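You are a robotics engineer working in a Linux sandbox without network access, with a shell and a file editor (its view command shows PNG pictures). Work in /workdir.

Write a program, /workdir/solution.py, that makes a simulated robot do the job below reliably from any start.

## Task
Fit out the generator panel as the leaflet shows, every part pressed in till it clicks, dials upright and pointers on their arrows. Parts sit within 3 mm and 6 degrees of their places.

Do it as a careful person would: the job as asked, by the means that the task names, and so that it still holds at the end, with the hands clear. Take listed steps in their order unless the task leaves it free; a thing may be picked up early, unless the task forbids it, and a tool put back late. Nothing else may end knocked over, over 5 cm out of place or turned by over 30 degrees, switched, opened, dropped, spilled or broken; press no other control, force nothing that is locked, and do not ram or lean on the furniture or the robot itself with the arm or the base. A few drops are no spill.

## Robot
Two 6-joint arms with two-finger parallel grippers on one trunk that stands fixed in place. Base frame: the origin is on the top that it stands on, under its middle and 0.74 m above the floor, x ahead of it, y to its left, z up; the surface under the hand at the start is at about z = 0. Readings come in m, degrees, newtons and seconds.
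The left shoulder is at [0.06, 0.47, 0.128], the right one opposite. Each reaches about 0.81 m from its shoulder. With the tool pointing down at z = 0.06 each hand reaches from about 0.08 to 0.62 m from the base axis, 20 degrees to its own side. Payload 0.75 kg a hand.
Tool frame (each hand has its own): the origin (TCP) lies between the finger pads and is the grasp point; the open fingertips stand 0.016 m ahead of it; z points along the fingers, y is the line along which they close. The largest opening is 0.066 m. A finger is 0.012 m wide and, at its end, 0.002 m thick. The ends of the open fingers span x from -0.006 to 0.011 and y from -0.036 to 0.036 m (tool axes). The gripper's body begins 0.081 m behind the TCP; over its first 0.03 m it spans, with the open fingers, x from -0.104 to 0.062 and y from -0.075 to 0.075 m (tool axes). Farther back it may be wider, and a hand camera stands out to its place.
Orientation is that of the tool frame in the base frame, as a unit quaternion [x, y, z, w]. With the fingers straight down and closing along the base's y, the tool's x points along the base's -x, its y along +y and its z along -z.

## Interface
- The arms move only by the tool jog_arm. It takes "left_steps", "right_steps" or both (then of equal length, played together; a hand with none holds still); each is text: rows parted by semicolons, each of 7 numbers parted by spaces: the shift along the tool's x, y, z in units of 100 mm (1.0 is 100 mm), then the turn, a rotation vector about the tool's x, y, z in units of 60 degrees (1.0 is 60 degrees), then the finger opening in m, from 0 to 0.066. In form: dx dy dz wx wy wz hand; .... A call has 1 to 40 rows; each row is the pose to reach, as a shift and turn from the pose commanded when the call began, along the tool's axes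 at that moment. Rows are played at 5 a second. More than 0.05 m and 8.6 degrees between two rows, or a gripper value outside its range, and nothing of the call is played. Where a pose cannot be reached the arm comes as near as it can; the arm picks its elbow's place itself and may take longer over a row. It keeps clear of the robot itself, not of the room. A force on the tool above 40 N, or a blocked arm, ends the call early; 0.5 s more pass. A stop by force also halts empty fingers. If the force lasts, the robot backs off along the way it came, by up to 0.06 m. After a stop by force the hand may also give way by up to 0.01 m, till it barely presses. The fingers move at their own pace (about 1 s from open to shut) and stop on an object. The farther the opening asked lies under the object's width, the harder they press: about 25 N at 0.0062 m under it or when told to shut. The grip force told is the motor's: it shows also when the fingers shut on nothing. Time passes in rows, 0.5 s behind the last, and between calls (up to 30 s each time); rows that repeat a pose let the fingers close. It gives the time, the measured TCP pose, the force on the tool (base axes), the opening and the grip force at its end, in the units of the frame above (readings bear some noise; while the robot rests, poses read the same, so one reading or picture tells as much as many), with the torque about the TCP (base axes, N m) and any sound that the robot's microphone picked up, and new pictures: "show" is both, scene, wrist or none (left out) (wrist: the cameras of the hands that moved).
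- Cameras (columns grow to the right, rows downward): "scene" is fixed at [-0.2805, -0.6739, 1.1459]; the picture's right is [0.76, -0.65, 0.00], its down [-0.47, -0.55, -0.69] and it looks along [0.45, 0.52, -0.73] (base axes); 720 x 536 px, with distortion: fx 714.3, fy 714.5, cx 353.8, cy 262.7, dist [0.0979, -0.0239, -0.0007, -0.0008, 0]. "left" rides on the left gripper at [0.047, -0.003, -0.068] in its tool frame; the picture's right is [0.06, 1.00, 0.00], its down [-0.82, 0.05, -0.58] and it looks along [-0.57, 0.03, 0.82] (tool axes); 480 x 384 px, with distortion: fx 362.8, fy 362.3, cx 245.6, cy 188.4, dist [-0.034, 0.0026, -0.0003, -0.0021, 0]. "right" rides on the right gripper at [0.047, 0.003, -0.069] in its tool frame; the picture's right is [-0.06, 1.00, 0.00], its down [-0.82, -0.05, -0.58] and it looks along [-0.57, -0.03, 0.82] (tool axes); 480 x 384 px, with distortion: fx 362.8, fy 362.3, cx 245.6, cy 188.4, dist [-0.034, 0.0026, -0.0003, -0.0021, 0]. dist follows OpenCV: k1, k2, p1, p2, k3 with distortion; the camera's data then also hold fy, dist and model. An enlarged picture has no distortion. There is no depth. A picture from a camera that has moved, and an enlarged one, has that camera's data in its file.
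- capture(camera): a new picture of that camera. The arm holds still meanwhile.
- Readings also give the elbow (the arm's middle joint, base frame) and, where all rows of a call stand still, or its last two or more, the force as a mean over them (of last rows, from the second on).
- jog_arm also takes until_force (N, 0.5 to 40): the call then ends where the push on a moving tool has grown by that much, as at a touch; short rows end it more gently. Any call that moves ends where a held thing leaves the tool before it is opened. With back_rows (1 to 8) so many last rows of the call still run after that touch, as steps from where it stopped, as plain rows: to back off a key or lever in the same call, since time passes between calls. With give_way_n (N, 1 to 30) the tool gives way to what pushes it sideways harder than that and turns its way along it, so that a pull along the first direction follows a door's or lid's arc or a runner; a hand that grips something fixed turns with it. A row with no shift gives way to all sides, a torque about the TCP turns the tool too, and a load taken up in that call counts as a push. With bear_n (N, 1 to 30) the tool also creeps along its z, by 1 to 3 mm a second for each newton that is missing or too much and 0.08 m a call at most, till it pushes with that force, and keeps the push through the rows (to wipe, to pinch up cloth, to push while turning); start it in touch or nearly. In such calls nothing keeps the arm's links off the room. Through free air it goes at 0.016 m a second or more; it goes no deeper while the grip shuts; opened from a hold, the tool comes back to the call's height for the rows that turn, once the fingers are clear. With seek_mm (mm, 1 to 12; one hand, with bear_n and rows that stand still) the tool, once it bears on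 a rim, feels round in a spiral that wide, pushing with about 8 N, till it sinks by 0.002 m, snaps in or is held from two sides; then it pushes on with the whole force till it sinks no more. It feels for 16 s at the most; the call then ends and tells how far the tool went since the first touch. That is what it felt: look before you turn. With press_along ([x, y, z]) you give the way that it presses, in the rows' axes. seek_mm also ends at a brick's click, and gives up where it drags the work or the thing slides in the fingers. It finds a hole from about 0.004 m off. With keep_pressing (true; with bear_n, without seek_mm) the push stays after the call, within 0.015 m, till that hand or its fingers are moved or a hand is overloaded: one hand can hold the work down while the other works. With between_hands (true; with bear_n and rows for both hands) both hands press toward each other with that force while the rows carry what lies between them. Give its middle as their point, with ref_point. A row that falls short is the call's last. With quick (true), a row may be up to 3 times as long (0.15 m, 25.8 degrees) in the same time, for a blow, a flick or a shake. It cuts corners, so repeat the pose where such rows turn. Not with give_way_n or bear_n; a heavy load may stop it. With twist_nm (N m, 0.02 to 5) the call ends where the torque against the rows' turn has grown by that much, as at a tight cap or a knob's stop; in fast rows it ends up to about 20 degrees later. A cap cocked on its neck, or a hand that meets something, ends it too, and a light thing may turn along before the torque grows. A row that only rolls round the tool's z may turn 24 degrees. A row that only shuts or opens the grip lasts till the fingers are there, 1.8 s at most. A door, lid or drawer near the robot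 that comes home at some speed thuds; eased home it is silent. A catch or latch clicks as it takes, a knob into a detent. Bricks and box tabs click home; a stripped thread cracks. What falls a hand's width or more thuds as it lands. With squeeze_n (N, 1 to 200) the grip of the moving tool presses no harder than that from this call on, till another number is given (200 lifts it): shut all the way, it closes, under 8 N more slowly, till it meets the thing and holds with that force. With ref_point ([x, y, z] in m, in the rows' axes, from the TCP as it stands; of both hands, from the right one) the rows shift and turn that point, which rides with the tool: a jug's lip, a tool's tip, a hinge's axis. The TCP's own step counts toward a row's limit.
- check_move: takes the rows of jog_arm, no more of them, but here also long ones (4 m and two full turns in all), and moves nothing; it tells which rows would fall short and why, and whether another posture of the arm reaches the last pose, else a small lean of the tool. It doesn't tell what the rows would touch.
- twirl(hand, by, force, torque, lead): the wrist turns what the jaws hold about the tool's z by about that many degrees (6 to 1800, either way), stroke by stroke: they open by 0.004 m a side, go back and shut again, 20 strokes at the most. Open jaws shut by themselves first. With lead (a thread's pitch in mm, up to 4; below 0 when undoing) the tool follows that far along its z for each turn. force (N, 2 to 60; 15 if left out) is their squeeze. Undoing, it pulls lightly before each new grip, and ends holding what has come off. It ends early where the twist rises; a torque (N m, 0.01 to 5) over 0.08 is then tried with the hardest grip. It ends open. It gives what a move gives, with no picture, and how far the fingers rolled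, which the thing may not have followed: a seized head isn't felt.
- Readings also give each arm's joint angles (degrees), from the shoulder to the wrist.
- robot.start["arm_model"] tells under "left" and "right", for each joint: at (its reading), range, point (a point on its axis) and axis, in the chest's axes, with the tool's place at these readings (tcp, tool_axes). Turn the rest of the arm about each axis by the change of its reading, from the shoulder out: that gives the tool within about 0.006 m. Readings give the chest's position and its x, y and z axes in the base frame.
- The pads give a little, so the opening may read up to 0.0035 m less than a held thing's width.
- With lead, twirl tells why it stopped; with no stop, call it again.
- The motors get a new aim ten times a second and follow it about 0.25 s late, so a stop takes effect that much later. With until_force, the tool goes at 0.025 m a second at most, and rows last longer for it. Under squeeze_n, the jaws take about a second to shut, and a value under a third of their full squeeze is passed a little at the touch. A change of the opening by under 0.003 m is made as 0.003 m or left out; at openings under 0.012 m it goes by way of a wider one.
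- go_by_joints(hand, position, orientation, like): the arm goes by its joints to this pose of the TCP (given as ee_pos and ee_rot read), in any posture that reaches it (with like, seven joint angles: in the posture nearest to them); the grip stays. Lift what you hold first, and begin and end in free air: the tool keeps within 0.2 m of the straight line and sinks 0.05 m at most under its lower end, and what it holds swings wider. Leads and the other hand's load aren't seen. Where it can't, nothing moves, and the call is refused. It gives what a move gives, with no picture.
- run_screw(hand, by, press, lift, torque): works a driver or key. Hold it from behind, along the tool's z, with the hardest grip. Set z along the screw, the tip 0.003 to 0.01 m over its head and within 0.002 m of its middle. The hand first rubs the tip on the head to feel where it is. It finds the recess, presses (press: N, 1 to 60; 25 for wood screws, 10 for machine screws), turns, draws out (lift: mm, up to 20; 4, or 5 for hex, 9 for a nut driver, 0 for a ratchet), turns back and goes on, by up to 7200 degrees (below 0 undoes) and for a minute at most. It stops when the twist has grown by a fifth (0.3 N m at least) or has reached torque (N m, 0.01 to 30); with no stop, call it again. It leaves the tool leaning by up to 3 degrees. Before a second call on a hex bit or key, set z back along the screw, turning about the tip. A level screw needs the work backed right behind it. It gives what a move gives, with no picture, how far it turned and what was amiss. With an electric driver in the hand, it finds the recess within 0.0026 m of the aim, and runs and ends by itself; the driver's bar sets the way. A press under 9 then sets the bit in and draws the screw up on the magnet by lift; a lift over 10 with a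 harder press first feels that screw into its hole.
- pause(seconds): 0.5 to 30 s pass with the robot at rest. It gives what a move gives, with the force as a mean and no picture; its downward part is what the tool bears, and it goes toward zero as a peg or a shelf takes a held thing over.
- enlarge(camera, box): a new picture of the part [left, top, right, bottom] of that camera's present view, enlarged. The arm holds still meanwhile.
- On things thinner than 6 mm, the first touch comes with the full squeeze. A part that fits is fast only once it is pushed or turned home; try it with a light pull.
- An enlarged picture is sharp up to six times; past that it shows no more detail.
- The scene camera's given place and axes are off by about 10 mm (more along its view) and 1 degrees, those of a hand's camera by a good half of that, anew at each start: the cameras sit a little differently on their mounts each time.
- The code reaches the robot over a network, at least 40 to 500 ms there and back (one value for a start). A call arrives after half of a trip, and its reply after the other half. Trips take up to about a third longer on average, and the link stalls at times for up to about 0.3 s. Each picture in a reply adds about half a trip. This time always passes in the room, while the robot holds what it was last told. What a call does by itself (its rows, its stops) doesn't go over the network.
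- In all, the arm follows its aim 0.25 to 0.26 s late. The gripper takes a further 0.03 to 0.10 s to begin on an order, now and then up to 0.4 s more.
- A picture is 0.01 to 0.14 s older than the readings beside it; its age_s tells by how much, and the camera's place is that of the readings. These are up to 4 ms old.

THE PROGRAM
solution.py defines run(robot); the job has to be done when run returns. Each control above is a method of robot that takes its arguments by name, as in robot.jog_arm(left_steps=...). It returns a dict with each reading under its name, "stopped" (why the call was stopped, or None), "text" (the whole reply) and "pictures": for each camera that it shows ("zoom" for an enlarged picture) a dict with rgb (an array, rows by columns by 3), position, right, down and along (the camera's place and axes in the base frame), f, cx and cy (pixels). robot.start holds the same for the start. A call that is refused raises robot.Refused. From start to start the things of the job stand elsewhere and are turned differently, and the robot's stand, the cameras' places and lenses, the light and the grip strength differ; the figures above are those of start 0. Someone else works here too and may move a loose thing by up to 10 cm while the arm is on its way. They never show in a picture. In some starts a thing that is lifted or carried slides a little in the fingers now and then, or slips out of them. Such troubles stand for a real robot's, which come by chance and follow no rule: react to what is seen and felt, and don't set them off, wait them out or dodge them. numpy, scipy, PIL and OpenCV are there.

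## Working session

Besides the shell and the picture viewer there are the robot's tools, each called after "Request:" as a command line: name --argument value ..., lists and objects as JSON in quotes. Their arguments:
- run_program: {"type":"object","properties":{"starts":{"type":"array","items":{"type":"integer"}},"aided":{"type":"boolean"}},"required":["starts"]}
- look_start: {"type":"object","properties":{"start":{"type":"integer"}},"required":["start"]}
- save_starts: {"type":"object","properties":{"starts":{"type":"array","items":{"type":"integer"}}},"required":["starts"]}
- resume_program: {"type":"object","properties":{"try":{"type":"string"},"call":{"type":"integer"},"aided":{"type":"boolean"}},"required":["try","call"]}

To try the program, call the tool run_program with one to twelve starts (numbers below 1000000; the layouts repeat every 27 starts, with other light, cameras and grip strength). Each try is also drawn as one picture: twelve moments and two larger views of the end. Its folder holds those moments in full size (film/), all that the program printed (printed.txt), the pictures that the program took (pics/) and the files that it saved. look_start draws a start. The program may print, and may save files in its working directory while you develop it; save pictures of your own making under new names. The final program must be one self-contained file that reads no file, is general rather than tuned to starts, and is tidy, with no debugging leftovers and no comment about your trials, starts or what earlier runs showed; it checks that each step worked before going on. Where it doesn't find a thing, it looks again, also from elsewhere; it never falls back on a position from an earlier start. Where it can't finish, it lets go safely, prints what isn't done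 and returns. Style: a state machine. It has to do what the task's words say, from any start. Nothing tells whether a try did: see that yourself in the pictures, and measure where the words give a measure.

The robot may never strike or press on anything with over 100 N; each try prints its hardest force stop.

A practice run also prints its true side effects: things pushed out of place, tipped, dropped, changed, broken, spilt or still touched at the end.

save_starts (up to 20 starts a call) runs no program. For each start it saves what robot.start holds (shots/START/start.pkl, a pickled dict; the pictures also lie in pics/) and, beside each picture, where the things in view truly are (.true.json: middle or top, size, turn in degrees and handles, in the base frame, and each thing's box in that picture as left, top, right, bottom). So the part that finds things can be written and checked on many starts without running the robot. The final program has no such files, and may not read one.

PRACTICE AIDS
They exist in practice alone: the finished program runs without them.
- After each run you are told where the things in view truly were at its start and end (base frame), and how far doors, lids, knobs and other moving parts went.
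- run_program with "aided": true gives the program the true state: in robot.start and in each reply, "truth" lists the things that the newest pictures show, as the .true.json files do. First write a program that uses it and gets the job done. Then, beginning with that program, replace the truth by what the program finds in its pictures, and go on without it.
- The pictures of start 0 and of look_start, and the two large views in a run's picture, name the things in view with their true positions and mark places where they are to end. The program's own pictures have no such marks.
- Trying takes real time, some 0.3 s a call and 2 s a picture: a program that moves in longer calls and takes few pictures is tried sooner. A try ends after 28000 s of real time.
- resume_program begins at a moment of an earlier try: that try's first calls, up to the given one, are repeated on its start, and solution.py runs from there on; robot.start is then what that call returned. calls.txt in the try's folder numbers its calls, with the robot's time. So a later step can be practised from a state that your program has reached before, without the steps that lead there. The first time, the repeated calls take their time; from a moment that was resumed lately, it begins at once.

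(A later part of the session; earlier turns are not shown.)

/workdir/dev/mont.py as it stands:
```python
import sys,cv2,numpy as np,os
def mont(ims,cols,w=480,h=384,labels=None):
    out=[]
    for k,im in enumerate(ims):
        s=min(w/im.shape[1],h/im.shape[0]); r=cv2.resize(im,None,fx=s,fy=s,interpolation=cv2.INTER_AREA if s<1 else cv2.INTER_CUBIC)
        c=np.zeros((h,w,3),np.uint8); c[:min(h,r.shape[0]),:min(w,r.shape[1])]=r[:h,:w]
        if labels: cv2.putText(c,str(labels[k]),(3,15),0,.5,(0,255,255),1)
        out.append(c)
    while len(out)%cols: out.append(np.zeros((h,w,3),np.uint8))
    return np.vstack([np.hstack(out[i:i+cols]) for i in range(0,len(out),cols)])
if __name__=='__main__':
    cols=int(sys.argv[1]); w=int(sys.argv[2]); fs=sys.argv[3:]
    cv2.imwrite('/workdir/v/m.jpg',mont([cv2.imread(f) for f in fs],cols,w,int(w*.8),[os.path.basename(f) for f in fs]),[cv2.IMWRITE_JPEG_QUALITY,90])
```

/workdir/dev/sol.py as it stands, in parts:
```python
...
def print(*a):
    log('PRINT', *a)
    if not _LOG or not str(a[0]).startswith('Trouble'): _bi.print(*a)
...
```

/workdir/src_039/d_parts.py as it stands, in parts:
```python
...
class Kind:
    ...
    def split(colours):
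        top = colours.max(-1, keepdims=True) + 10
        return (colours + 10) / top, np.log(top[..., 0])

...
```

Request:
run_program --starts '[117,118,119,120,121,122,123,124,125]'

```text
start 117: the program ran to its end; ended at 2026 s after 1081 calls; force stops 0; side effects: none; picture: runs/040_start117/film.png
truly, at the start (base frame, m): generator panel middle [0.271, 0.116, 0.033], turned 180.0 degrees; square speed meter middle [0.452, 0.276, 0.02], turned -77.0 degrees; round oil gauge middle [0.442, -0.108, 0.02], turned -68.0 degrees; alarm buzzer middle [0.513, 0.432, 0.017], turned -64.0 degrees; red mushroom button middle [0.114, -0.197, 0.024], turned -134.0 degrees; panel bulb middle [0.255, 0.442, 0.007], turned -21.0 degrees; panel bulb middle [0.239, -0.029, 0.007], turned 160.0 degrees; panel bulb middle [0.088, 0.297, 0.007], turned -92.0 degrees; panel bulb middle [0.455, -0.189, 0.007], turned 43.0 degrees; white lamp lens middle [0.13, -0.038, 0.014], turned -138.0 degrees; green lamp lens middle [0.299, 0.302, 0.014], turned -169.0 degrees; orange lamp lens middle [0.428, -0.029, 0.014], turned 147.0 degrees; red lamp lens middle [0.351, 0.312, 0.014], turned 64.0 degrees; blue push button middle [0.254, -0.147, 0.013], turned 104.0 degrees; green push button middle [0.178, 0.283, 0.013], turned 96.0 degrees; red push button middle [0.26, -0.084, 0.013], turned -129.0 degrees
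truly, at the end (base frame, m): generator panel middle [0.271, 0.116, 0.033], turned 180.0 degrees; square speed meter middle [0.389, 0.056, 0.044], turned 180.0 degrees; round oil gauge middle [0.313, 0.056, 0.044], turned 180.0 degrees; alarm buzzer middle [0.241, 0.056, 0.049], turned -139.0 degrees; red mushroom button middle [0.159, 0.057, 0.056], turned -119.0 degrees; white lamp lens middle [0.399, 0.121, 0.067], turned 24.0 degrees; green lamp lens middle [0.344, 0.122, 0.067], turned -124.0 degrees; orange lamp lens middle [0.289, 0.122, 0.067], turned 44.0 degrees; red lamp lens middle [0.234, 0.122, 0.067], turned 154.0 degrees; blue push button middle [0.399, 0.181, 0.049], turned 78.0 degrees; green push button middle [0.344, 0.182, 0.049], turned -177.0 degrees; red push button middle [0.289, 0.182, 0.049], turned 67.0 degrees; yellow push button middle [0.234, 0.182, 0.049], turned -88.0 degrees; black pointer knob middle [0.159, 0.125, 0.063], turned 178.0 degrees; grey pointer knob middle [0.159, 0.185, 0.063], turned 176.0 degrees; console backplane middle [0.32, -0.55, 0.013], turned -90.0 degrees
All parts are in.

start 118: the program ran to its end; ended at 1882 s after 1143 calls; force stops 0; side effects: none; picture: runs/040_start118/film.png
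truly, at the start (base frame, m): generator panel middle [0.261, 0.108, 0.033], turned -92.0 degrees; square speed meter middle [0.426, 0.427, 0.02], turned -121.0 degrees; round oil gauge middle [0.448, -0.161, 0.02], turned -77.0 degrees; alarm buzzer middle [0.572, 0.411, 0.017], turned 128.0 degrees; red mushroom button middle [0.242, -0.146, 0.024], turned 119.0 degrees; panel bulb middle [0.287, -0.23, 0.007], turned -120.0 degrees; panel bulb middle [0.155, 0.299, 0.007], turned 167.0 degrees; panel bulb middle [0.222, -0.208, 0.007], turned 16.0 degrees; white lamp lens middle [0.152, -0.093, 0.014], turned 168.0 degrees; green lamp lens middle [0.269, 0.474, 0.014], turned -63.0 degrees; orange lamp lens middle [0.01, -0.17, 0.014], turned 174.0 degrees; red lamp lens middle [0.035, 0.211, 0.014], turned -59.0 degrees; blue push button middle [0.311, -0.116, 0.013], turned -15.0 degrees; green push button middle [0.413, 0.13, 0.013], turned -38.0 degrees; red push button middle [0.505, -0.27, 0.013], turned 61.0 degrees; yellow push button middle [0.39, 0.338, 0.013], turned 15.0 degrees
truly, at the end (base frame, m): generator panel middle [0.261, 0.108, 0.033], turned -92.0 degrees; square speed meter middle [0.325, 0.224, 0.044], turned -92.0 degrees; round oil gauge middle [0.322, 0.148, 0.044], turned -92.0 degrees; alarm buzzer middle [0.32, 0.076, 0.049], turned 112.0 degrees; red mushroom button middle [0.317, -0.006, 0.056], turned -63.0 degrees; white lamp lens middle [0.259, 0.236, 0.067], turned -150.0 degrees; green lamp lens middle [0.257, 0.181, 0.067], turned -50.0 degrees; orange lamp lens middle [0.255, 0.126, 0.067], turned 23.0 degrees; red lamp lens middle [0.254, 0.071, 0.067], turned 14.0 degrees; blue push button middle [0.199, 0.238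, 0.049], turned -151.0 degrees; green push button middle [0.197, 0.183, 0.049], turned 148.0 degrees; red push button middle [0.196, 0.128, 0.049], turned 11.0 degrees; yellow push button middle [0.194, 0.073, 0.049], turned 86.0 degrees; black pointer knob middle [0.249, -0.004, 0.063], turned -90.0 degrees; grey pointer knob middle [0.189, -0.002, 0.063], turned -91.0 degrees; console backplane middle [0.27, -0.55, 0.013], turned -90.0 degrees
Trouble: the white lens does not show where it was
Trouble: the white lens does not show where it was
All parts are in.

start 119: the program ran to its end; ended at 1585 s after 1073 calls; force stops 0; side effects: none; picture: runs/040_start119/film.png
truly, at the start (base frame, m): generator panel middle [0.296, 0.078, 0.033], turned 172.0 degrees; square speed meter middle [0.579, 0.425, 0.02], turned 130.0 degrees; round oil gauge middle [0.512, -0.198, 0.02], turned -22.0 degrees; alarm buzzer middle [0.402, 0.432, 0.017], turned -114.0 degrees; red mushroom button middle [0.273, -0.151, 0.024], turned -109.0 degrees; panel bulb middle [0.518, 0.42, 0.007], turned -68.0 degrees; panel bulb middle [0.167, -0.17, 0.007], turned -142.0 degrees; panel bulb middle [0.063, 0.247, 0.007], turned -156.0 degrees; panel bulb middle [0.514, -0.13, 0.007], turned 30.0 degrees; white lamp lens middle [0.368, -0.093, 0.014], turned -39.0 degrees; green lamp lens middle [0.34, 0.243, 0.014], turned -150.0 degrees; orange lamp lens middle [0.446, -0.138, 0.014], turned 87.0 degrees; red lamp lens middle [0.255, 0.474, 0.014], turned 108.0 degrees; blue push button middle [0.136, -0.119, 0.013], turned -164.0 degrees; green push button middle [0.344, 0.338, 0.013], turned 142.0 degrees; red push button middle [0.196, -0.087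, 0.013], turned 94.0 degrees
truly, at the end (base frame, m): generator panel middle [0.296, 0.078, 0.033], turned 172.0 degrees; square speed meter middle [0.404, 0.002, 0.044], turned 172.0 degrees; round oil gauge middle [0.329, 0.013, 0.044], turned 172.0 degrees; alarm buzzer middle [0.258, 0.023, 0.049], turned -123.0 degrees; red mushroom button middle [0.177, 0.034, 0.056], turned -72.0 degrees; panel bulb middle [0.26, 0.089, 0.064], turned 157.0 degrees; white lamp lens middle [0.423, 0.066, 0.067], turned -62.0 degrees; green lamp lens middle [0.369, 0.074, 0.067], turned -158.0 degrees; orange lamp lens middle [0.314, 0.082, 0.067], turned 50.0 degrees; red lamp lens middle [0.26, 0.089, 0.067], turned -154.0 degrees; blue push button middle [0.431, 0.126, 0.049], turned 38.0 degrees; green push button middle [0.377, 0.133, 0.049], turned -8.0 degrees; red push button middle [0.323, 0.141, 0.049], turned -141.0 degrees; yellow push button middle [0.268, 0.149, 0.049], turned 172.0 degrees; black pointer knob middle [0.186, 0.101, 0.063], turned 172.0 degrees; grey pointer knob middle [0.194, 0.161, 0.063], turned 173.0 degrees
Trouble: the speed meter does not show where it was
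Trouble: the oil gauge sticks on its way into the socket
All parts are in.

start 120: the program ran to its end; ended at 1613 s after 1085 calls; force stops 0; side effects: none; picture: runs/040_start120/film.png
truly, at the start (base frame, m): generator panel middle [0.328, 0.218, 0.033], turned -94.0 degrees; square speed meter middle [0.456, 0.513, 0.02], turned 91.0 degrees; round oil gauge middle [0.604, -0.156, 0.02], turned -141.0 degrees; alarm buzzer middle [0.043, 0.307, 0.017], turned 21.0 degrees; red mushroom button middle [0.161, 0.051, 0.024], turned 56.0 degrees; panel bulb middle [0.161, 0.585, 0.007], turned -156.0 degrees; panel bulb middle [0.47, 0.118, 0.007], turned -98.0 degrees; panel bulb middle [0.554, 0.439, 0.007], turned -53.0 degrees; panel bulb middle [0.235, -0.025, 0.007], turned -156.0 degrees; white lamp lens middle [0.285, -0.013, 0.014], turned 33.0 degrees; green lamp lens middle [0.491, 0.443, 0.014], turned -39.0 degrees; orange lamp lens middle [0.49, -0.075, 0.014], turned -122.0 degrees; red lamp lens middle [0.126, 0.246, 0.014], turned 1.0 degrees; blue push button middle [0.406, -0.114, 0.013], turned -18.0 degrees; green push button middle [0.106, 0.314, 0.013], turned -128.0 degrees; red push button middle [0.377, -0.011, 0.013], turned 165.0 degrees
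truly, at the end (base frame, m): generator panel middle [0.328, 0.218, 0.033], turned -94.0 degrees; square speed meter middle [0.397, 0.331, 0.044], turned -94.0 degrees; round oil gauge middle [0.391, 0.256, 0.044], turned -95.0 degrees; alarm buzzer middle [0.386, 0.184, 0.049], turned 153.0 degrees; red mushroom button middle [0.38, 0.102, 0.056], turned 128.0 degrees; panel bulb middle [0.332, 0.346, 0.064], turned 134.0 degrees; white lamp lens middle [0.332, 0.346, 0.067], turned -106.0 degrees; green lamp lens middle [0.328, 0.292, 0.067], turned 75.0 degrees; orange lamp lens middle [0.324, 0.237, 0.067], turned -49.0 degrees; red lamp lens middle [0.32, 0.182, 0.067], turned -3.0 degrees; blue push button middle [0.272, 0.351, 0.049], turned 175.0 degrees; green push button middle [0.268, 0.296, 0.049], turned -166.0 degrees; red push button middle [0.264, 0.241, 0.049], turned 133.0 degrees; yellow push button middle [0.26, 0.186, 0.049], turned -91.0 degrees; black pointer knob middle [0.312, 0.107, 0.063], turned -95.0 degrees; grey pointer knob middle [0.252, 0.112, 0.063], turned -94.0 degrees
All parts are in.

start 121: the program ran to its end; ended at 1904 s after 1171 calls; force stops 0; side effects: none; picture: runs/040_start121/film.png
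truly, at the start (base frame, m): generator panel middle [0.32, 0.21, 0.033], turned -90.0 degrees; square speed meter middle [0.631, 0.57, 0.02], turned 67.0 degrees; round oil gauge middle [0.221, -0.11, 0.02], turned -156.0 degrees; alarm buzzer middle [0.35, 0.436, 0.017], turned 124.0 degrees; red mushroom button middle [0.048, 0.093, 0.024], turned -4.0 degrees; panel bulb middle [0.108, 0.228, 0.007], turned 75.0 degrees; panel bulb middle [0.159, 0.064, 0.007], turned 141.0 degrees; panel bulb middle [0.536, 0.518, 0.007], turned 29.0 degrees; panel bulb middle [0.614, -0.116, 0.007], turned 153.0 degrees; white lamp lens middle [0.171, 0.139, 0.014], turned 0.0 degrees; green lamp lens middle [0.319, 0.561, 0.014], turned 89.0 degrees; orange lamp lens middle [0.385, -0.123, 0.014], turned 105.0 degrees; red lamp lens middle [0.437, 0.481, 0.014], turned 72.0 degrees; blue push button middle [0.328, -0.027, 0.013], turned -11.0 degrees; green push button middle [0.295, 0.5, 0.013], turned -23.0 degrees; red push button middle [0.475, 0.078, 0.013], turned -39.0 degrees
truly, at the end (base frame, m): generator panel middle [0.32, 0.21, 0.033], turned -90.0 degrees; square speed meter middle [0.38, 0.328, 0.044], turned -90.0 degrees; round oil gauge middle [0.38, 0.252, 0.044], turned -90.0 degrees; alarm buzzer middle [0.38, 0.18, 0.049], turned 155.0 degrees; red mushroom button middle [0.38, 0.098, 0.056], turned 56.0 degrees; panel bulb middle [0.314, 0.338, 0.064], turned 74.0 degrees; white lamp lens middle [0.314, 0.338, 0.067], turned 0.0 degrees; green lamp lens middle [0.314, 0.283, 0.067], turned 18.0 degrees; orange lamp lens middle [0.314, 0.228, 0.067], turned -164.0 degrees; red lamp lens middle [0.314, 0.173, 0.067], turned 58.0 degrees; blue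 push button middle [0.254, 0.338, 0.049], turned -42.0 degrees; green push button middle [0.254, 0.283, 0.049], turned 150.0 degrees; red push button middle [0.254, 0.228, 0.049], turned -40.0 degrees; yellow push button middle [0.254, 0.173, 0.049], turned -101.0 degrees; black pointer knob middle [0.312, 0.098, 0.063], turned -91.0 degrees; grey pointer knob middle [0.252, 0.098, 0.063], turned -90.0 degrees
Trouble: the left arm was halted: stopped in row 8 (left hand): the held thing left the tool; the commanded pose is now the measured one
Trouble: the bulb does not show where it was
Trouble: the bulb does not show where it was
Trouble: the grey knob is not home in its socket
All parts are in.

start 122: the program ran to its end; ended at 1687 s after 1157 calls; force stops 0; side effects: none; picture: runs/040_start122/film.png
truly, at the start (base frame, m): generator panel middle [0.32, 0.11, 0.033], turned -90.0 degrees; square speed meter middle [0.436, 0.347, 0.02], turned 133.0 degrees; round oil gauge middle [0.28, -0.212, 0.02], turned 165.0 degrees; alarm buzzer middle [0.293, 0.351, 0.017], turned -171.0 degrees; red mushroom button middle [0.42, -0.145, 0.024], turned 39.0 degrees; panel bulb middle [0.47, 0.27, 0.007], turned 105.0 degrees; panel bulb middle [0.186, 0.027, 0.007], turned -163.0 degrees; panel bulb middle [0.257, 0.399, 0.007], turned -40.0 degrees; panel bulb middle [0.549, -0.185, 0.007], turned 16.0 degrees; white lamp lens middle [0.61, -0.179, 0.014], turned -173.0 degrees; green lamp lens middle [0.458, 0.489, 0.014], turned -60.0 degrees; orange lamp lens middle [0.27, -0.139, 0.014], turned -90.0 degrees; red lamp lens middle [0.516, 0.397, 0.014], turned 158.0 degrees; blue push button middle [0.148, -0.136, 0.013],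 turned 17.0 degrees; green push button middle [0.111, 0.115, 0.013], turned -85.0 degrees; red push button middle [0.495, -0.171, 0.013], turned -154.0 degrees
truly, at the end (base frame, m): generator panel middle [0.32, 0.11, 0.033], turned -90.0 degrees; square speed meter middle [0.38, 0.228, 0.044], turned -90.0 degrees; round oil gauge middle [0.38, 0.152, 0.044], turned -90.0 degrees; alarm buzzer middle [0.38, 0.08, 0.049], turned 54.0 degrees; red mushroom button middle [0.38, -0.002, 0.056], turned -20.0 degrees; panel bulb middle [0.314, 0.238, 0.064], turned -73.0 degrees; white lamp lens middle [0.314, 0.238, 0.067], turned -142.0 degrees; green lamp lens middle [0.314, 0.183, 0.067], turned 60.0 degrees; orange lamp lens middle [0.314, 0.128, 0.067], turned 166.0 degrees; red lamp lens middle [0.314, 0.073, 0.067], turned 142.0 degrees; blue push button middle [0.254, 0.238, 0.049], turned 65.0 degrees; green push button middle [0.254, 0.183, 0.049], turned -18.0 degrees; red push button middle [0.254, 0.128, 0.049], turned 169.0 degrees; yellow push button middle [0.254, 0.073, 0.049], turned 91.0 degrees; black pointer knob middle [0.312, -0.002, 0.063], turned -90.0 degrees; grey pointer knob middle [0.252, -0.002, 0.063], turned -92.0 degrees
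Trouble: the bulb lies the other way round
All parts are in.

start 123: the program ran to its end; ended at 1863 s after 1086 calls; force stops 0; side effects: none; picture: runs/040_start123/film.png
truly, at the start (base frame, m): generator panel middle [0.32, 0.11, 0.033], turned -90.0 degrees; square speed meter middle [0.108, 0.287, 0.02], turned 61.0 degrees; round oil gauge middle [0.52, -0.174, 0.02], turned 136.0 degrees; alarm buzzer middle [0.221, 0.309, 0.017], turned -146.0 degrees; red mushroom button middle [0.257, -0.14, 0.024], turned -28.0 degrees; panel bulb middle [0.335, 0.423, 0.007], turned -149.0 degrees; panel bulb middle [0.314, -0.08, 0.007], turned 100.0 degrees; panel bulb middle [0.463, 0.13, 0.007], turned -38.0 degrees; panel bulb middle [0.342, -0.205, 0.007], turned -100.0 degrees; white lamp lens middle [0.117, 0.158, 0.014], turned 74.0 degrees; green lamp lens middle [0.329, 0.322, 0.014], turned 143.0 degrees; orange lamp lens middle [0.15, 0.045, 0.014], turned -121.0 degrees; red lamp lens middle [0.597, 0.447, 0.014], turned 53.0 degrees; blue push button middle [0.39, -0.093, 0.013], turned 145.0 degrees; green push button middle [0.246, 0.398, 0.013], turned 91.0 degrees; red push button middle [0.084, -0.084, 0.013], turned -47.0 degrees
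truly, at the end (base frame, m): generator panel middle [0.32, 0.11, 0.033], turned -90.0 degrees; square speed meter middle [0.38, 0.228, 0.044], turned -90.0 degrees; round oil gauge middle [0.38, 0.152, 0.044], turned -90.0 degrees; alarm buzzer middle [0.38, 0.08, 0.049], turned 108.0 degrees; red mushroom button middle [0.38, -0.002, 0.056], turned 137.0 degrees; panel bulb middle [0.314, 0.183, 0.064], turned 31.0 degrees; white lamp lens middle [0.314, 0.238, 0.067], turned -32.0 degrees; green lamp lens middle [0.314, 0.183, 0.067], turned 142.0 degrees; orange lamp lens middle [0.314, 0.128, 0.067], turned -61.0 degrees; red lamp lens middle [0.314, 0.073, 0.067], turned -171.0 degrees; blue push button middle [0.254, 0.238, 0.049], turned 171.0 degrees; green push button middle [0.254, 0.183, 0.049], turned -15.0 degrees; red push button middle [0.254, 0.128, 0.049], turned -141.0 degrees; yellow push button middle [0.254, 0.073, 0.049], turned 65.0 degrees; black pointer knob middle [0.312, -0.002, 0.063], turned -89.0 degrees; grey pointer knob middle [0.252, -0.002, 0.063], turned -92.0 degrees
All parts are in.

start 124: the program ran to its end; ended at 1840 s after 1231 calls; force stops 0; side effects: none; picture: runs/040_start124/film.png
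truly, at the start (base frame, m): generator panel middle [0.323, 0.106, 0.033], turned -90.0 degrees; square speed meter middle [0.536, 0.342, 0.02], turned 101.0 degrees; round oil gauge middle [0.451, -0.169, 0.02], turned 180.0 degrees; alarm buzzer middle [0.387, 0.399, 0.017], turned 92.0 degrees; red mushroom button middle [0.265, -0.123, 0.024], turned -86.0 degrees; panel bulb middle [0.435, 0.323, 0.007], turned -146.0 degrees; panel bulb middle [0.207, -0.099, 0.007], turned 87.0 degrees; panel bulb middle [0.148, 0.195, 0.007], turned 115.0 degrees; panel bulb middle [0.1, 0.051, 0.007], turned -15.0 degrees; white lamp lens middle [0.122, 0.101, 0.014], turned 111.0 degrees; green lamp lens middle [0.293, 0.358, 0.014], turned -30.0 degrees; orange lamp lens middle [0.337, -0.197, 0.014], turned -171.0 degrees; red lamp lens middle [0.357, 0.327, 0.014], turned 125.0 degrees; blue push button middle [0.069, -0.106, 0.013], turned 40.0 degrees; green push button middle [0.228, 0.393, 0.013], turned -28.0 degrees; red push button middle [0.147, -0.122, 0.013], turned 171.0 degrees
truly, at the end (base frame, m): generator panel middle [0.323, 0.106, 0.033], turned -90.0 degrees; square speed meter middle [0.384, 0.224, 0.044], turned -90.0 degrees; round oil gauge middle [0.383, 0.148, 0.044], turned -91.0 degrees; alarm buzzer middle [0.383, 0.076, 0.049], turned 47.0 degrees; red mushroom button middle [0.382, -0.006, 0.056], turned 139.0 degrees; panel bulb middle [0.317, 0.124, 0.064], turned 43.0 degrees; white lamp lens middle [0.318, 0.234, 0.067], turned 97.0 degrees; green lamp lens middle [0.318, 0.179, 0.067], turned 15.0 degrees; orange lamp lens middle [0.317, 0.124, 0.067], turned 44.0 degrees; red lamp lens middle [0.317, 0.069, 0.067], turned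 139.0 degrees; blue push button middle [0.258, 0.235, 0.049], turned -20.0 degrees; green push button middle [0.258, 0.18, 0.049], turned -15.0 degrees; red push button middle [0.257, 0.125, 0.049], turned -121.0 degrees; yellow push button middle [0.257, 0.07, 0.049], turned -14.0 degrees; black pointer knob middle [0.314, -0.006, 0.063], turned -90.0 degrees; grey pointer knob middle [0.254, -0.005, 0.063], turned -91.0 degrees
Trouble: the buzzer does not show where it was
Trouble: the buzzer does not show where it was
Trouble: the buzzer does not show where it was
Trouble: the buzzer does not show where it was
Trouble: the green button does not show where it was
Trouble: the yellow button does not show where it was
Trouble: the black knob sits too far askew in the fingers
Trouble: the black knob sits too far askew in the fingers
All parts are in.

start 125: the program ran to its end; ended at 1641 s after 1094 calls; force stops 0; side effects: none; picture: runs/040_start125/film.png
truly, at the start (base frame, m): generator panel middle [0.345, 0.084, 0.033], turned -85.0 degrees; square speed meter middle [0.555, 0.433, 0.02], turned 82.0 degrees; round oil gauge middle [0.561, -0.22, 0.02], turned 96.0 degrees; alarm buzzer middle [0.292, 0.46, 0.017], turned 167.0 degrees; red mushroom button middle [0.102, -0.095, 0.024], turned 8.0 degrees; panel bulb middle [0.58, 0.347, 0.007], turned 15.0 degrees; panel bulb middle [0.279, -0.23, 0.007], turned -61.0 degrees; panel bulb middle [0.43, 0.422, 0.007], turned 102.0 degrees; panel bulb middle [0.327, -0.206, 0.007], turned -37.0 degrees; white lamp lens middle [0.333, -0.149, 0.014], turned 79.0 degrees; green lamp lens middle [0.293, 0.397, 0.014], turned 68.0 degrees; orange lamp lens middle [0.164,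 -0.213, 0.014], turned 132.0 degrees; red lamp lens middle [0.385, 0.331, 0.014], turned 137.0 degrees; blue push button middle [0.196, -0.119, 0.013], turned 147.0 degrees; green push button middle [0.457, 0.328, 0.013], turned 17.0 degrees; red push button middle [0.124, 0.053, 0.013], turned -118.0 degrees
truly, at the end (base frame, m): generator panel middle [0.345, 0.084, 0.033], turned -85.0 degrees; square speed meter middle [0.394, 0.207, 0.044], turned -85.0 degrees; round oil gauge middle [0.401, 0.131, 0.044], turned -84.0 degrees; alarm buzzer middle [0.407, 0.059, 0.049], turned -67.0 degrees; red mushroom button middle [0.415, -0.022, 0.056], turned -137.0 degrees; panel bulb middle [0.342, 0.047, 0.064], turned -7.0 degrees; panel bulb middle [0.337, 0.102, 0.064], turned -160.0 degrees; white lamp lens middle [0.328, 0.211, 0.067], turned -141.0 degrees; green lamp lens middle [0.333, 0.156, 0.067], turned -14.0 degrees; orange lamp lens middle [0.337, 0.102, 0.067], turned -31.0 degrees; red lamp lens middle [0.342, 0.047, 0.067], turned -52.0 degrees; blue push button middle [0.268, 0.206, 0.049], turned -85.0 degrees; green push button middle [0.273, 0.151, 0.049], turned 111.0 degrees; red push button middle [0.278, 0.096, 0.049], turned 50.0 degrees; yellow push button middle [0.282, 0.041, 0.049], turned 144.0 degrees; black pointer knob middle [0.347, -0.028, 0.063], turned -86.0 degrees
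Trouble: the speed meter does not show where it was
Trouble: the speed meter does not show as it should in the fingers
Trouble: the black knob sticks on its way into the socket
All parts are in.
```

```bash
cd /workdir; md5sum solution.py dev/final_040.py; ls runs | tail -10; ls runs/040_start124 runs/040_start124/film
```

```text
91aa61f3932f60772d837912bd92b4a7  solution.py
91aa61f3932f60772d837912bd92b4a7  dev/final_040.py
039_start35
040_start117
040_start118
040_start119
040_start120
040_start121
040_start122
040_start123
040_start124
040_start125
runs/040_start124:
calls.txt
film
film.png
pics
printed.txt
solution.py

runs/040_start124/film:
00_0s.png
01_55s.png
02_116s.png
03_191s.png
04_297s.png
05_456s.png
06_623s.png
07_814s.png
08_1004s.png
09_1237s.png
10_1529s.png
11_1840s.png
```

View /workdir/runs/040_start125/film.png

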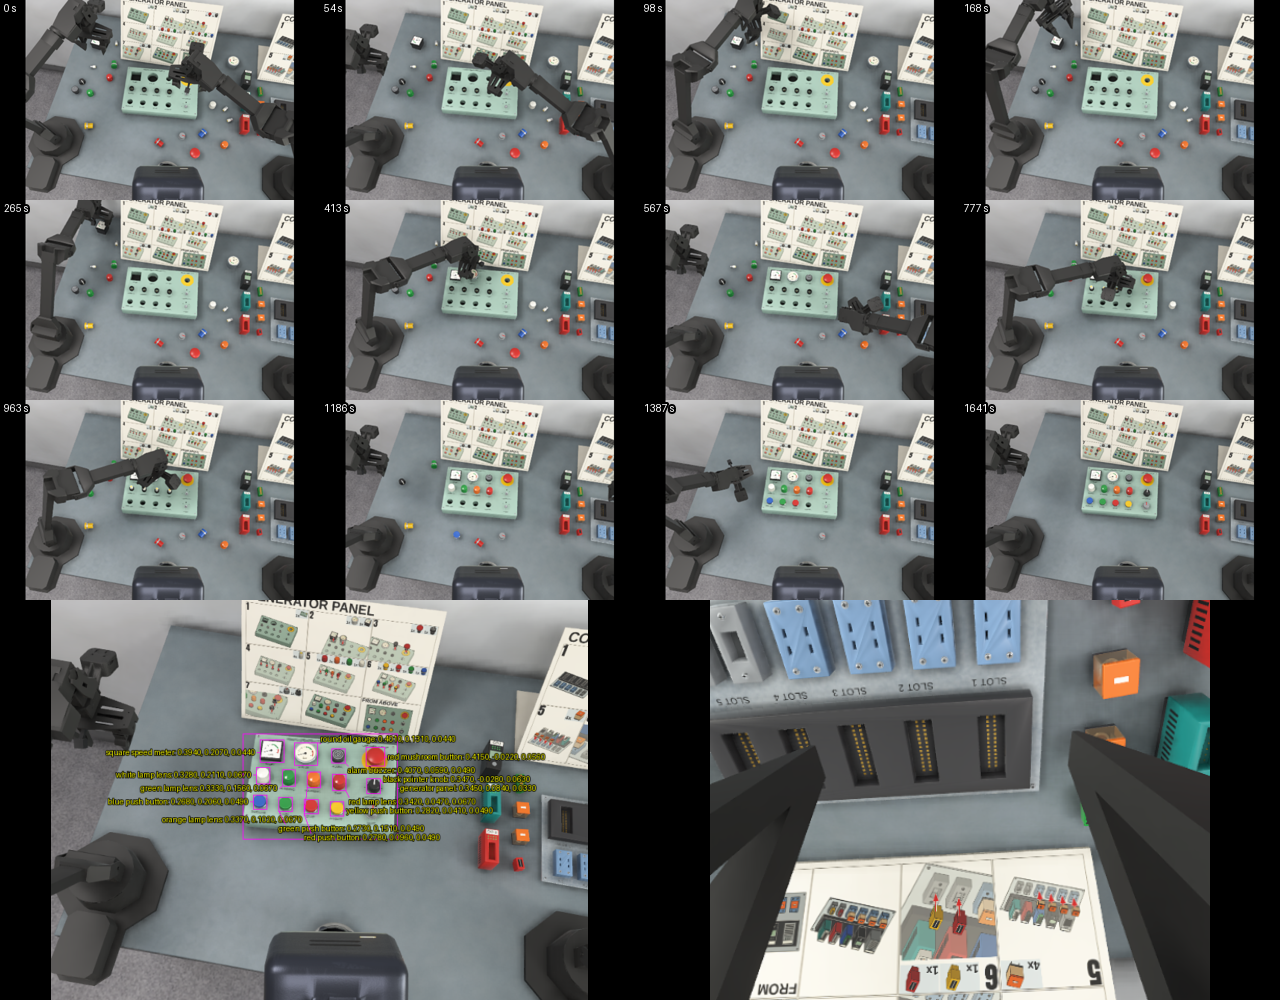

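```bash
cd /workdir; ls runs/040_start125/pics | sort -n | tail -4; cat runs/040_start124/printed.txt | head -20; grep -c . runs/040_start124/calls.txt; sed -n 1,3p runs/040_start124/calls.txt | cut -c1-200; grep -c "snap" runs/040_start1*/calls.txt; cat dev/calls.py | head -30; cat dev/harness.py
```

```text
1142_zoom.json
1142_zoom.png
1157_zoom.json
1157_zoom.png
Trouble: the buzzer does not show where it was
Trouble: the buzzer does not show where it was
Trouble: the buzzer does not show where it was
Trouble: the buzzer does not show where it was
Trouble: the green button does not show where it was
Trouble: the yellow button does not show where it was
Trouble: the black knob sits too far askew in the fingers
Trouble: the black knob sits too far askew in the fingers
All parts are in.
1231
1 0.8 s go_by_joints
2 1.6 s go_by_joints
3 3.5 s jog_arm
runs/040_start117/calls.txt:0
runs/040_start118/calls.txt:0
runs/040_start119/calls.txt:0
runs/040_start120/calls.txt:0
runs/040_start121/calls.txt:0
runs/040_start122/calls.txt:0
runs/040_start123/calls.txt:0
runs/040_start124/calls.txt:0
runs/040_start125/calls.txt:0
import sys; sys.path[:0]=['/workdir/dev']
from sol import *; from io_ import *
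from builtins import print
np.set_printoptions(suppress=True,precision=1,linewidth=200)
run,a,b=sys.argv[1],int(sys.argv[2]),int(sys.argv[3]); L=rec(run)
n0=int(open(run+'/log.txt').read(9)[1:].split()[0]); n0=0 if n0<=2 else n0
for k,(name,arg,r) in enumerate(L[1:],n0+1):
    if a<=k<=b and name!='enlarge':
        side='left' if 'left_steps' in arg or arg.get('hand')=='left' else 'right'
        rows=arg.get(side+'_steps','').split(';'); T=frame(r[side+'_ee_pos'],Rotation.from_quat(r[side+'_ee_rot']).as_matrix())
        print(k,name,side,len(rows),'last',' '.join('%.3f'%float(x) for x in rows[-1].split()),'| pos',np.array(r[side+'_ee_pos'])*1e3,'q',joints_for(side,T)/DEG,'F',np.array(r[side+'_ft_force']),'open %.1f'%(r[side+'_opening']*1e3),r['stopped'] or '',{k:v for k,v in arg.items() if k in('bear_n','seek_mm')} or '')


# ---- development harness (never part of the final file)
import pickle as _pk, time as _tm, traceback as _tb, builtins as _bi, io as _io, zlib as _zl, os as _os, resource as _rs
_T0 = _tm.time(); _LOG = None; _REC = None; _OPT = {}
cv2.setNumThreads(1)
def log(*a):
    if _LOG: _bi.print('[%d %.0fs]' % (_REC.n, _REC.t), *a, file=_LOG, flush=True)
def print(*a):
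    log('PRINT', *a)
    if not _LOG or not str(a[0]).startswith('Trouble'): _bi.print(*a)
_SHARED = {('k', k.name): k for k, _ in KIT}; _SHARED.update({('s', k.name): k.solid for k, _ in KIT}); _SHARED.update({'holder': HOLDER, 'shaft': SHAFT})
def _dump(obj):
    ids = {id(v): k for k, v in _SHARED.items()}
    class P(_pk.Pickler):
        def persistent_id(s, o):
            if id(o) in ids: return ids[id(o)]
            if o is _REC: return 'robot'
            if _REC and o is _REC.Refused: return 'refused'
            n = type(o).__name__
            if n in ('generator', 'chain'): return 'none'
            if n == 'View': return ('view', o.pose, o.focal, o.centre, np.packbits(o.clear > .5))
            if n in ('Leg', 'Landing'): return ('tuple', n, tuple(o))
            if n in ('Job', 'Bench', 'Arm', 'Panel', 'Clutter', 'Step', 'Sighting', 'type') and isinstance(o, type) and o.__name__ in globals() and o.__module__ == Job.__module__: return ('class', o.__name__)
    f = _io.BytesIO(); P(f, 4).dump(obj); return _zl.compress(f.getvalue(), 3)
def _load(data):
    class U(_pk.Unpickler):
        def persistent_load(s, k):
            if k == 'robot': return _REC
            if k == 'refused': return _REC.Refused if _REC else Trouble
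            if k == 'none': return None
            if k[0] == 'view':
                v = View(dict(rgb=np.zeros((384, 480, 3), 'u1'), f=k[2], cx=k[3][0], cy=k[3][1]), k[1]); v.clear = np.unpackbits(k[4]).reshape(384, 480).astype('f4'); return v
            if k[0] == 'tuple': return globals()[k[1]](*k[2])
            if k[0] == 'class': return globals()[k[1]]
            return _SHARED[k]
    return U(_io.BytesIO(_zl.decompress(data))).load()
class _Stop(BaseException): pass
def checkpoint(job, state):
    log('== ' + state.__name__, job.steps[0].kind.name if job.steps else '', 'cpu %.0f' % _tm.process_time())
    with open('states.pkl', 'ab') as f: _pk.dump((_REC.n, state.__name__, _dump(job)), f)
    if _OPT.get('hook'): exec(_OPT['hook'], globals(), dict(job=job, state=state))
    if job.prepared and len(job.steps) <= 18 - _OPT.get('steps', 99) or _REC.t > _OPT.get('until', 1e9): raise _Stop()
def keep(tag, view, body, pose):
    with open('keep.pkl', 'ab') as f: _pk.dump((_REC.n, tag, getattr(body, 'name', 'panel'), pose), f)
_look = Arm.look
def _looked(arm):
    v = _look(arm)
    with open('keep.pkl', 'ab') as f: _pk.dump((_REC.n, 'view', arm.side, (v.pose, arm.tool, arm.opening, arm.table)), f)
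    return v
Arm.look = _looked
class _Recorder:
    def __init__(s, robot):
        s.robot, s.start, s.Refused, s.n, s.t = robot, robot.start, robot.Refused, 0, 0
        s.f = open('rec.pkl', 'wb'); _pk.dump(robot.start, s.f)
    def __getattr__(s, name):
        def call(**k):
            r = getattr(s.robot, name)(**k); s.n += 1; s.t = r.get('time_s', s.t)
            lean = {a: b for a, b in r.items() if a != 'pictures'}
            lean['pictures'] = {c: {a: b for a, b in p.items() if a != 'rgb'} for c, p in r.get('pictures', {}).items()}
            _pk.dump((name, k, lean), s.f); s.f.flush()
            odd = [l for l in r['text'].split('\n') if l and not l.startswith(('time_s', 'left_', 'right_', 'chest', 'left joints', 'right joints', 'stops so far'))]
            if name != 'enlarge' and (odd or r.get('stopped')): log('   <', name, ' | '.join(odd)[:330])
            return r
        return call
def _states(run):
    f = open(run + '/states.pkl', 'rb')
    try:
        while 1: yield _pk.load(f)
    except EOFError: pass
def run(robot):
    global _LOG, _REC
    np.set_printoptions(suppress=True, precision=2, linewidth=200)
    _LOG = open('log.txt', 'w'); _REC = _Recorder(robot)
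    try:
        if _OPT.get('resume'):
            n, name, data = [e for e in _states('/workdir/' + _OPT['resume'][0]) if e[0] == _OPT['resume'][1]][0]
            _REC.n = n; job = _load(data); exec(_OPT.get('setup', ''), globals(), dict(job=job)); job.run(getattr(job, _OPT.get('state', name)))
        else:
            job = Job(_REC); exec(_OPT.get('setup', ''), globals(), dict(job=job)); job.run(job.prepare)
    except _Stop: pass
    except Exception as e:
        log(_tb.format_exc()); _bi.print('CRASH', repr(e)[:200])
    log('real %.0f s, cpu %.0f s, %d MB' % (_tm.time() - _T0, _tm.process_time(), _rs.getrusage(0).ru_maxrss / 1e3))
def _drops(job, leans, height, spare=.05):
    job.dropped = []
    def wrap(f):
        def g(job):
            kind = job.step.kind
            if kind.name in job.dropped: return f(job)
            job.dropped.append(kind.name); b = job.bench; room = b.room(); arm = job.arm
            spots = b.free_spots(room, kind); spots = spots[room.gap(spots) > spare]
            axes = tool_axes(HEADINGS[:, None], np.array([np.random.default_rng(int(b.panel.pose[0, 3] * 1e6) + len(job.dropped)).choice(leans)]) * DEG).reshape(-1, 3, 3)
            tools = frame(spots[:, None] + (0, 0, height), axes).reshape(-1, 4, 4); j, m = arm.solve(tools); j = j[m > 3 * DEG]
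            j = j[room.clearance(arm.side, j, .066, arm.load) > .015]
            if not len(j): return f(job)
            b.go(room, j[np.argmin(arm.effort(j))]); grip = arm.grip; arm.set_grip(.066); arm.set_grip(.066); arm.set_grip(grip)
            raise Trouble('TESTDROP')
        g.__name__ = f.__name__; return g
    Job.insert, Job.set_down = wrap(Job.insert), wrap(Job.set_down)
def _drops2(job, share=.6):
    job.dropped = []
    f = Job.insert
    def insert(job):
        kind = job.step.kind
        if kind.name in job.dropped: return f(job)
        job.dropped.append(kind.name); b = job.bench; room = b.room(); arm = job.arm; job.seen = b.panel.pose
        dice = np.random.default_rng(int(b.panel.pose[0, 3] * 1e6) + len(job.dropped))
        goal = job.socket_pose(kind.mouth)
        if dice.random() < share: goal = nudged(goal, doubt((4, 4, 8), (6, 6, 8)) * dice.uniform(-1, 1, 6) - doubt((0, 0, 6), 0))
        else:
            spot = carry(b.panel.pose, np.r_[PANEL_HALF * dice.uniform(-.9, .9, 2), 0])[0]
            other = frame((*(spot - job.socket_middle())[:2], .012)) @ goal
            goal = other if arm.solve(raised(other, HOVER))[1] > 3 * DEG else goal
        job.hover(room, goal); grip = arm.grip; arm.set_grip(.066); arm.set_grip(.066); arm.set_grip(grip)
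        raise Trouble('TESTDROP %s' % (carry(inverse(b.panel.pose @ job.step.seat), job.held.pose[:3, 3])[0] / MM).round())
    Job.insert = insert
```

```bash
cd /workdir; cat > dev/pp.py <<'EOF'
# pp.py run t0 t1 [step] -> v/m.jpg : the program's pictures between these robot times
import sys,glob,json,cv2,numpy as np; sys.path[:0]=['/workdir/dev']
from mont import mont
run=sys.argv[1]; t0,t1=float(sys.argv[2]),float(sys.argv[3]); st=int(sys.argv[4]) if len(sys.argv)>4 else 1
P=sorted(glob.glob(run+'/pics/*_zoom.png'),key=lambda p:int(p.split('/')[-1].split('_')[0]))
T=[(int(l.split()[0]),float(l.split()[1])) for l in open(run+'/calls.txt') if 'enlarge' in l]
S=[(p,t) for p,t in zip(P[-len(T):],T) if t0<=t[1]<=t1][::st]
print(len(P),len(T),len(S))
c=2 if len(S)<5 else 4 if len(S)<13 else 5; w=480 if c==2 else 360 if c==4 else 300
cv2.imwrite('/workdir/v/m.jpg',mont([cv2.imread(p) for p,_ in S],c,w,int(w*.8),['%d %.0fs'%t for _,t in S]),[cv2.IMWRITE_JPEG_QUALITY,88])
EOF
python3 dev/pp.py runs/040_start125 1615 1700; cp v/m.jpg v/m1.jpg; python3 dev/pp.py runs/040_start124 255 400
```

```text
267 267 2
302 302 22
```

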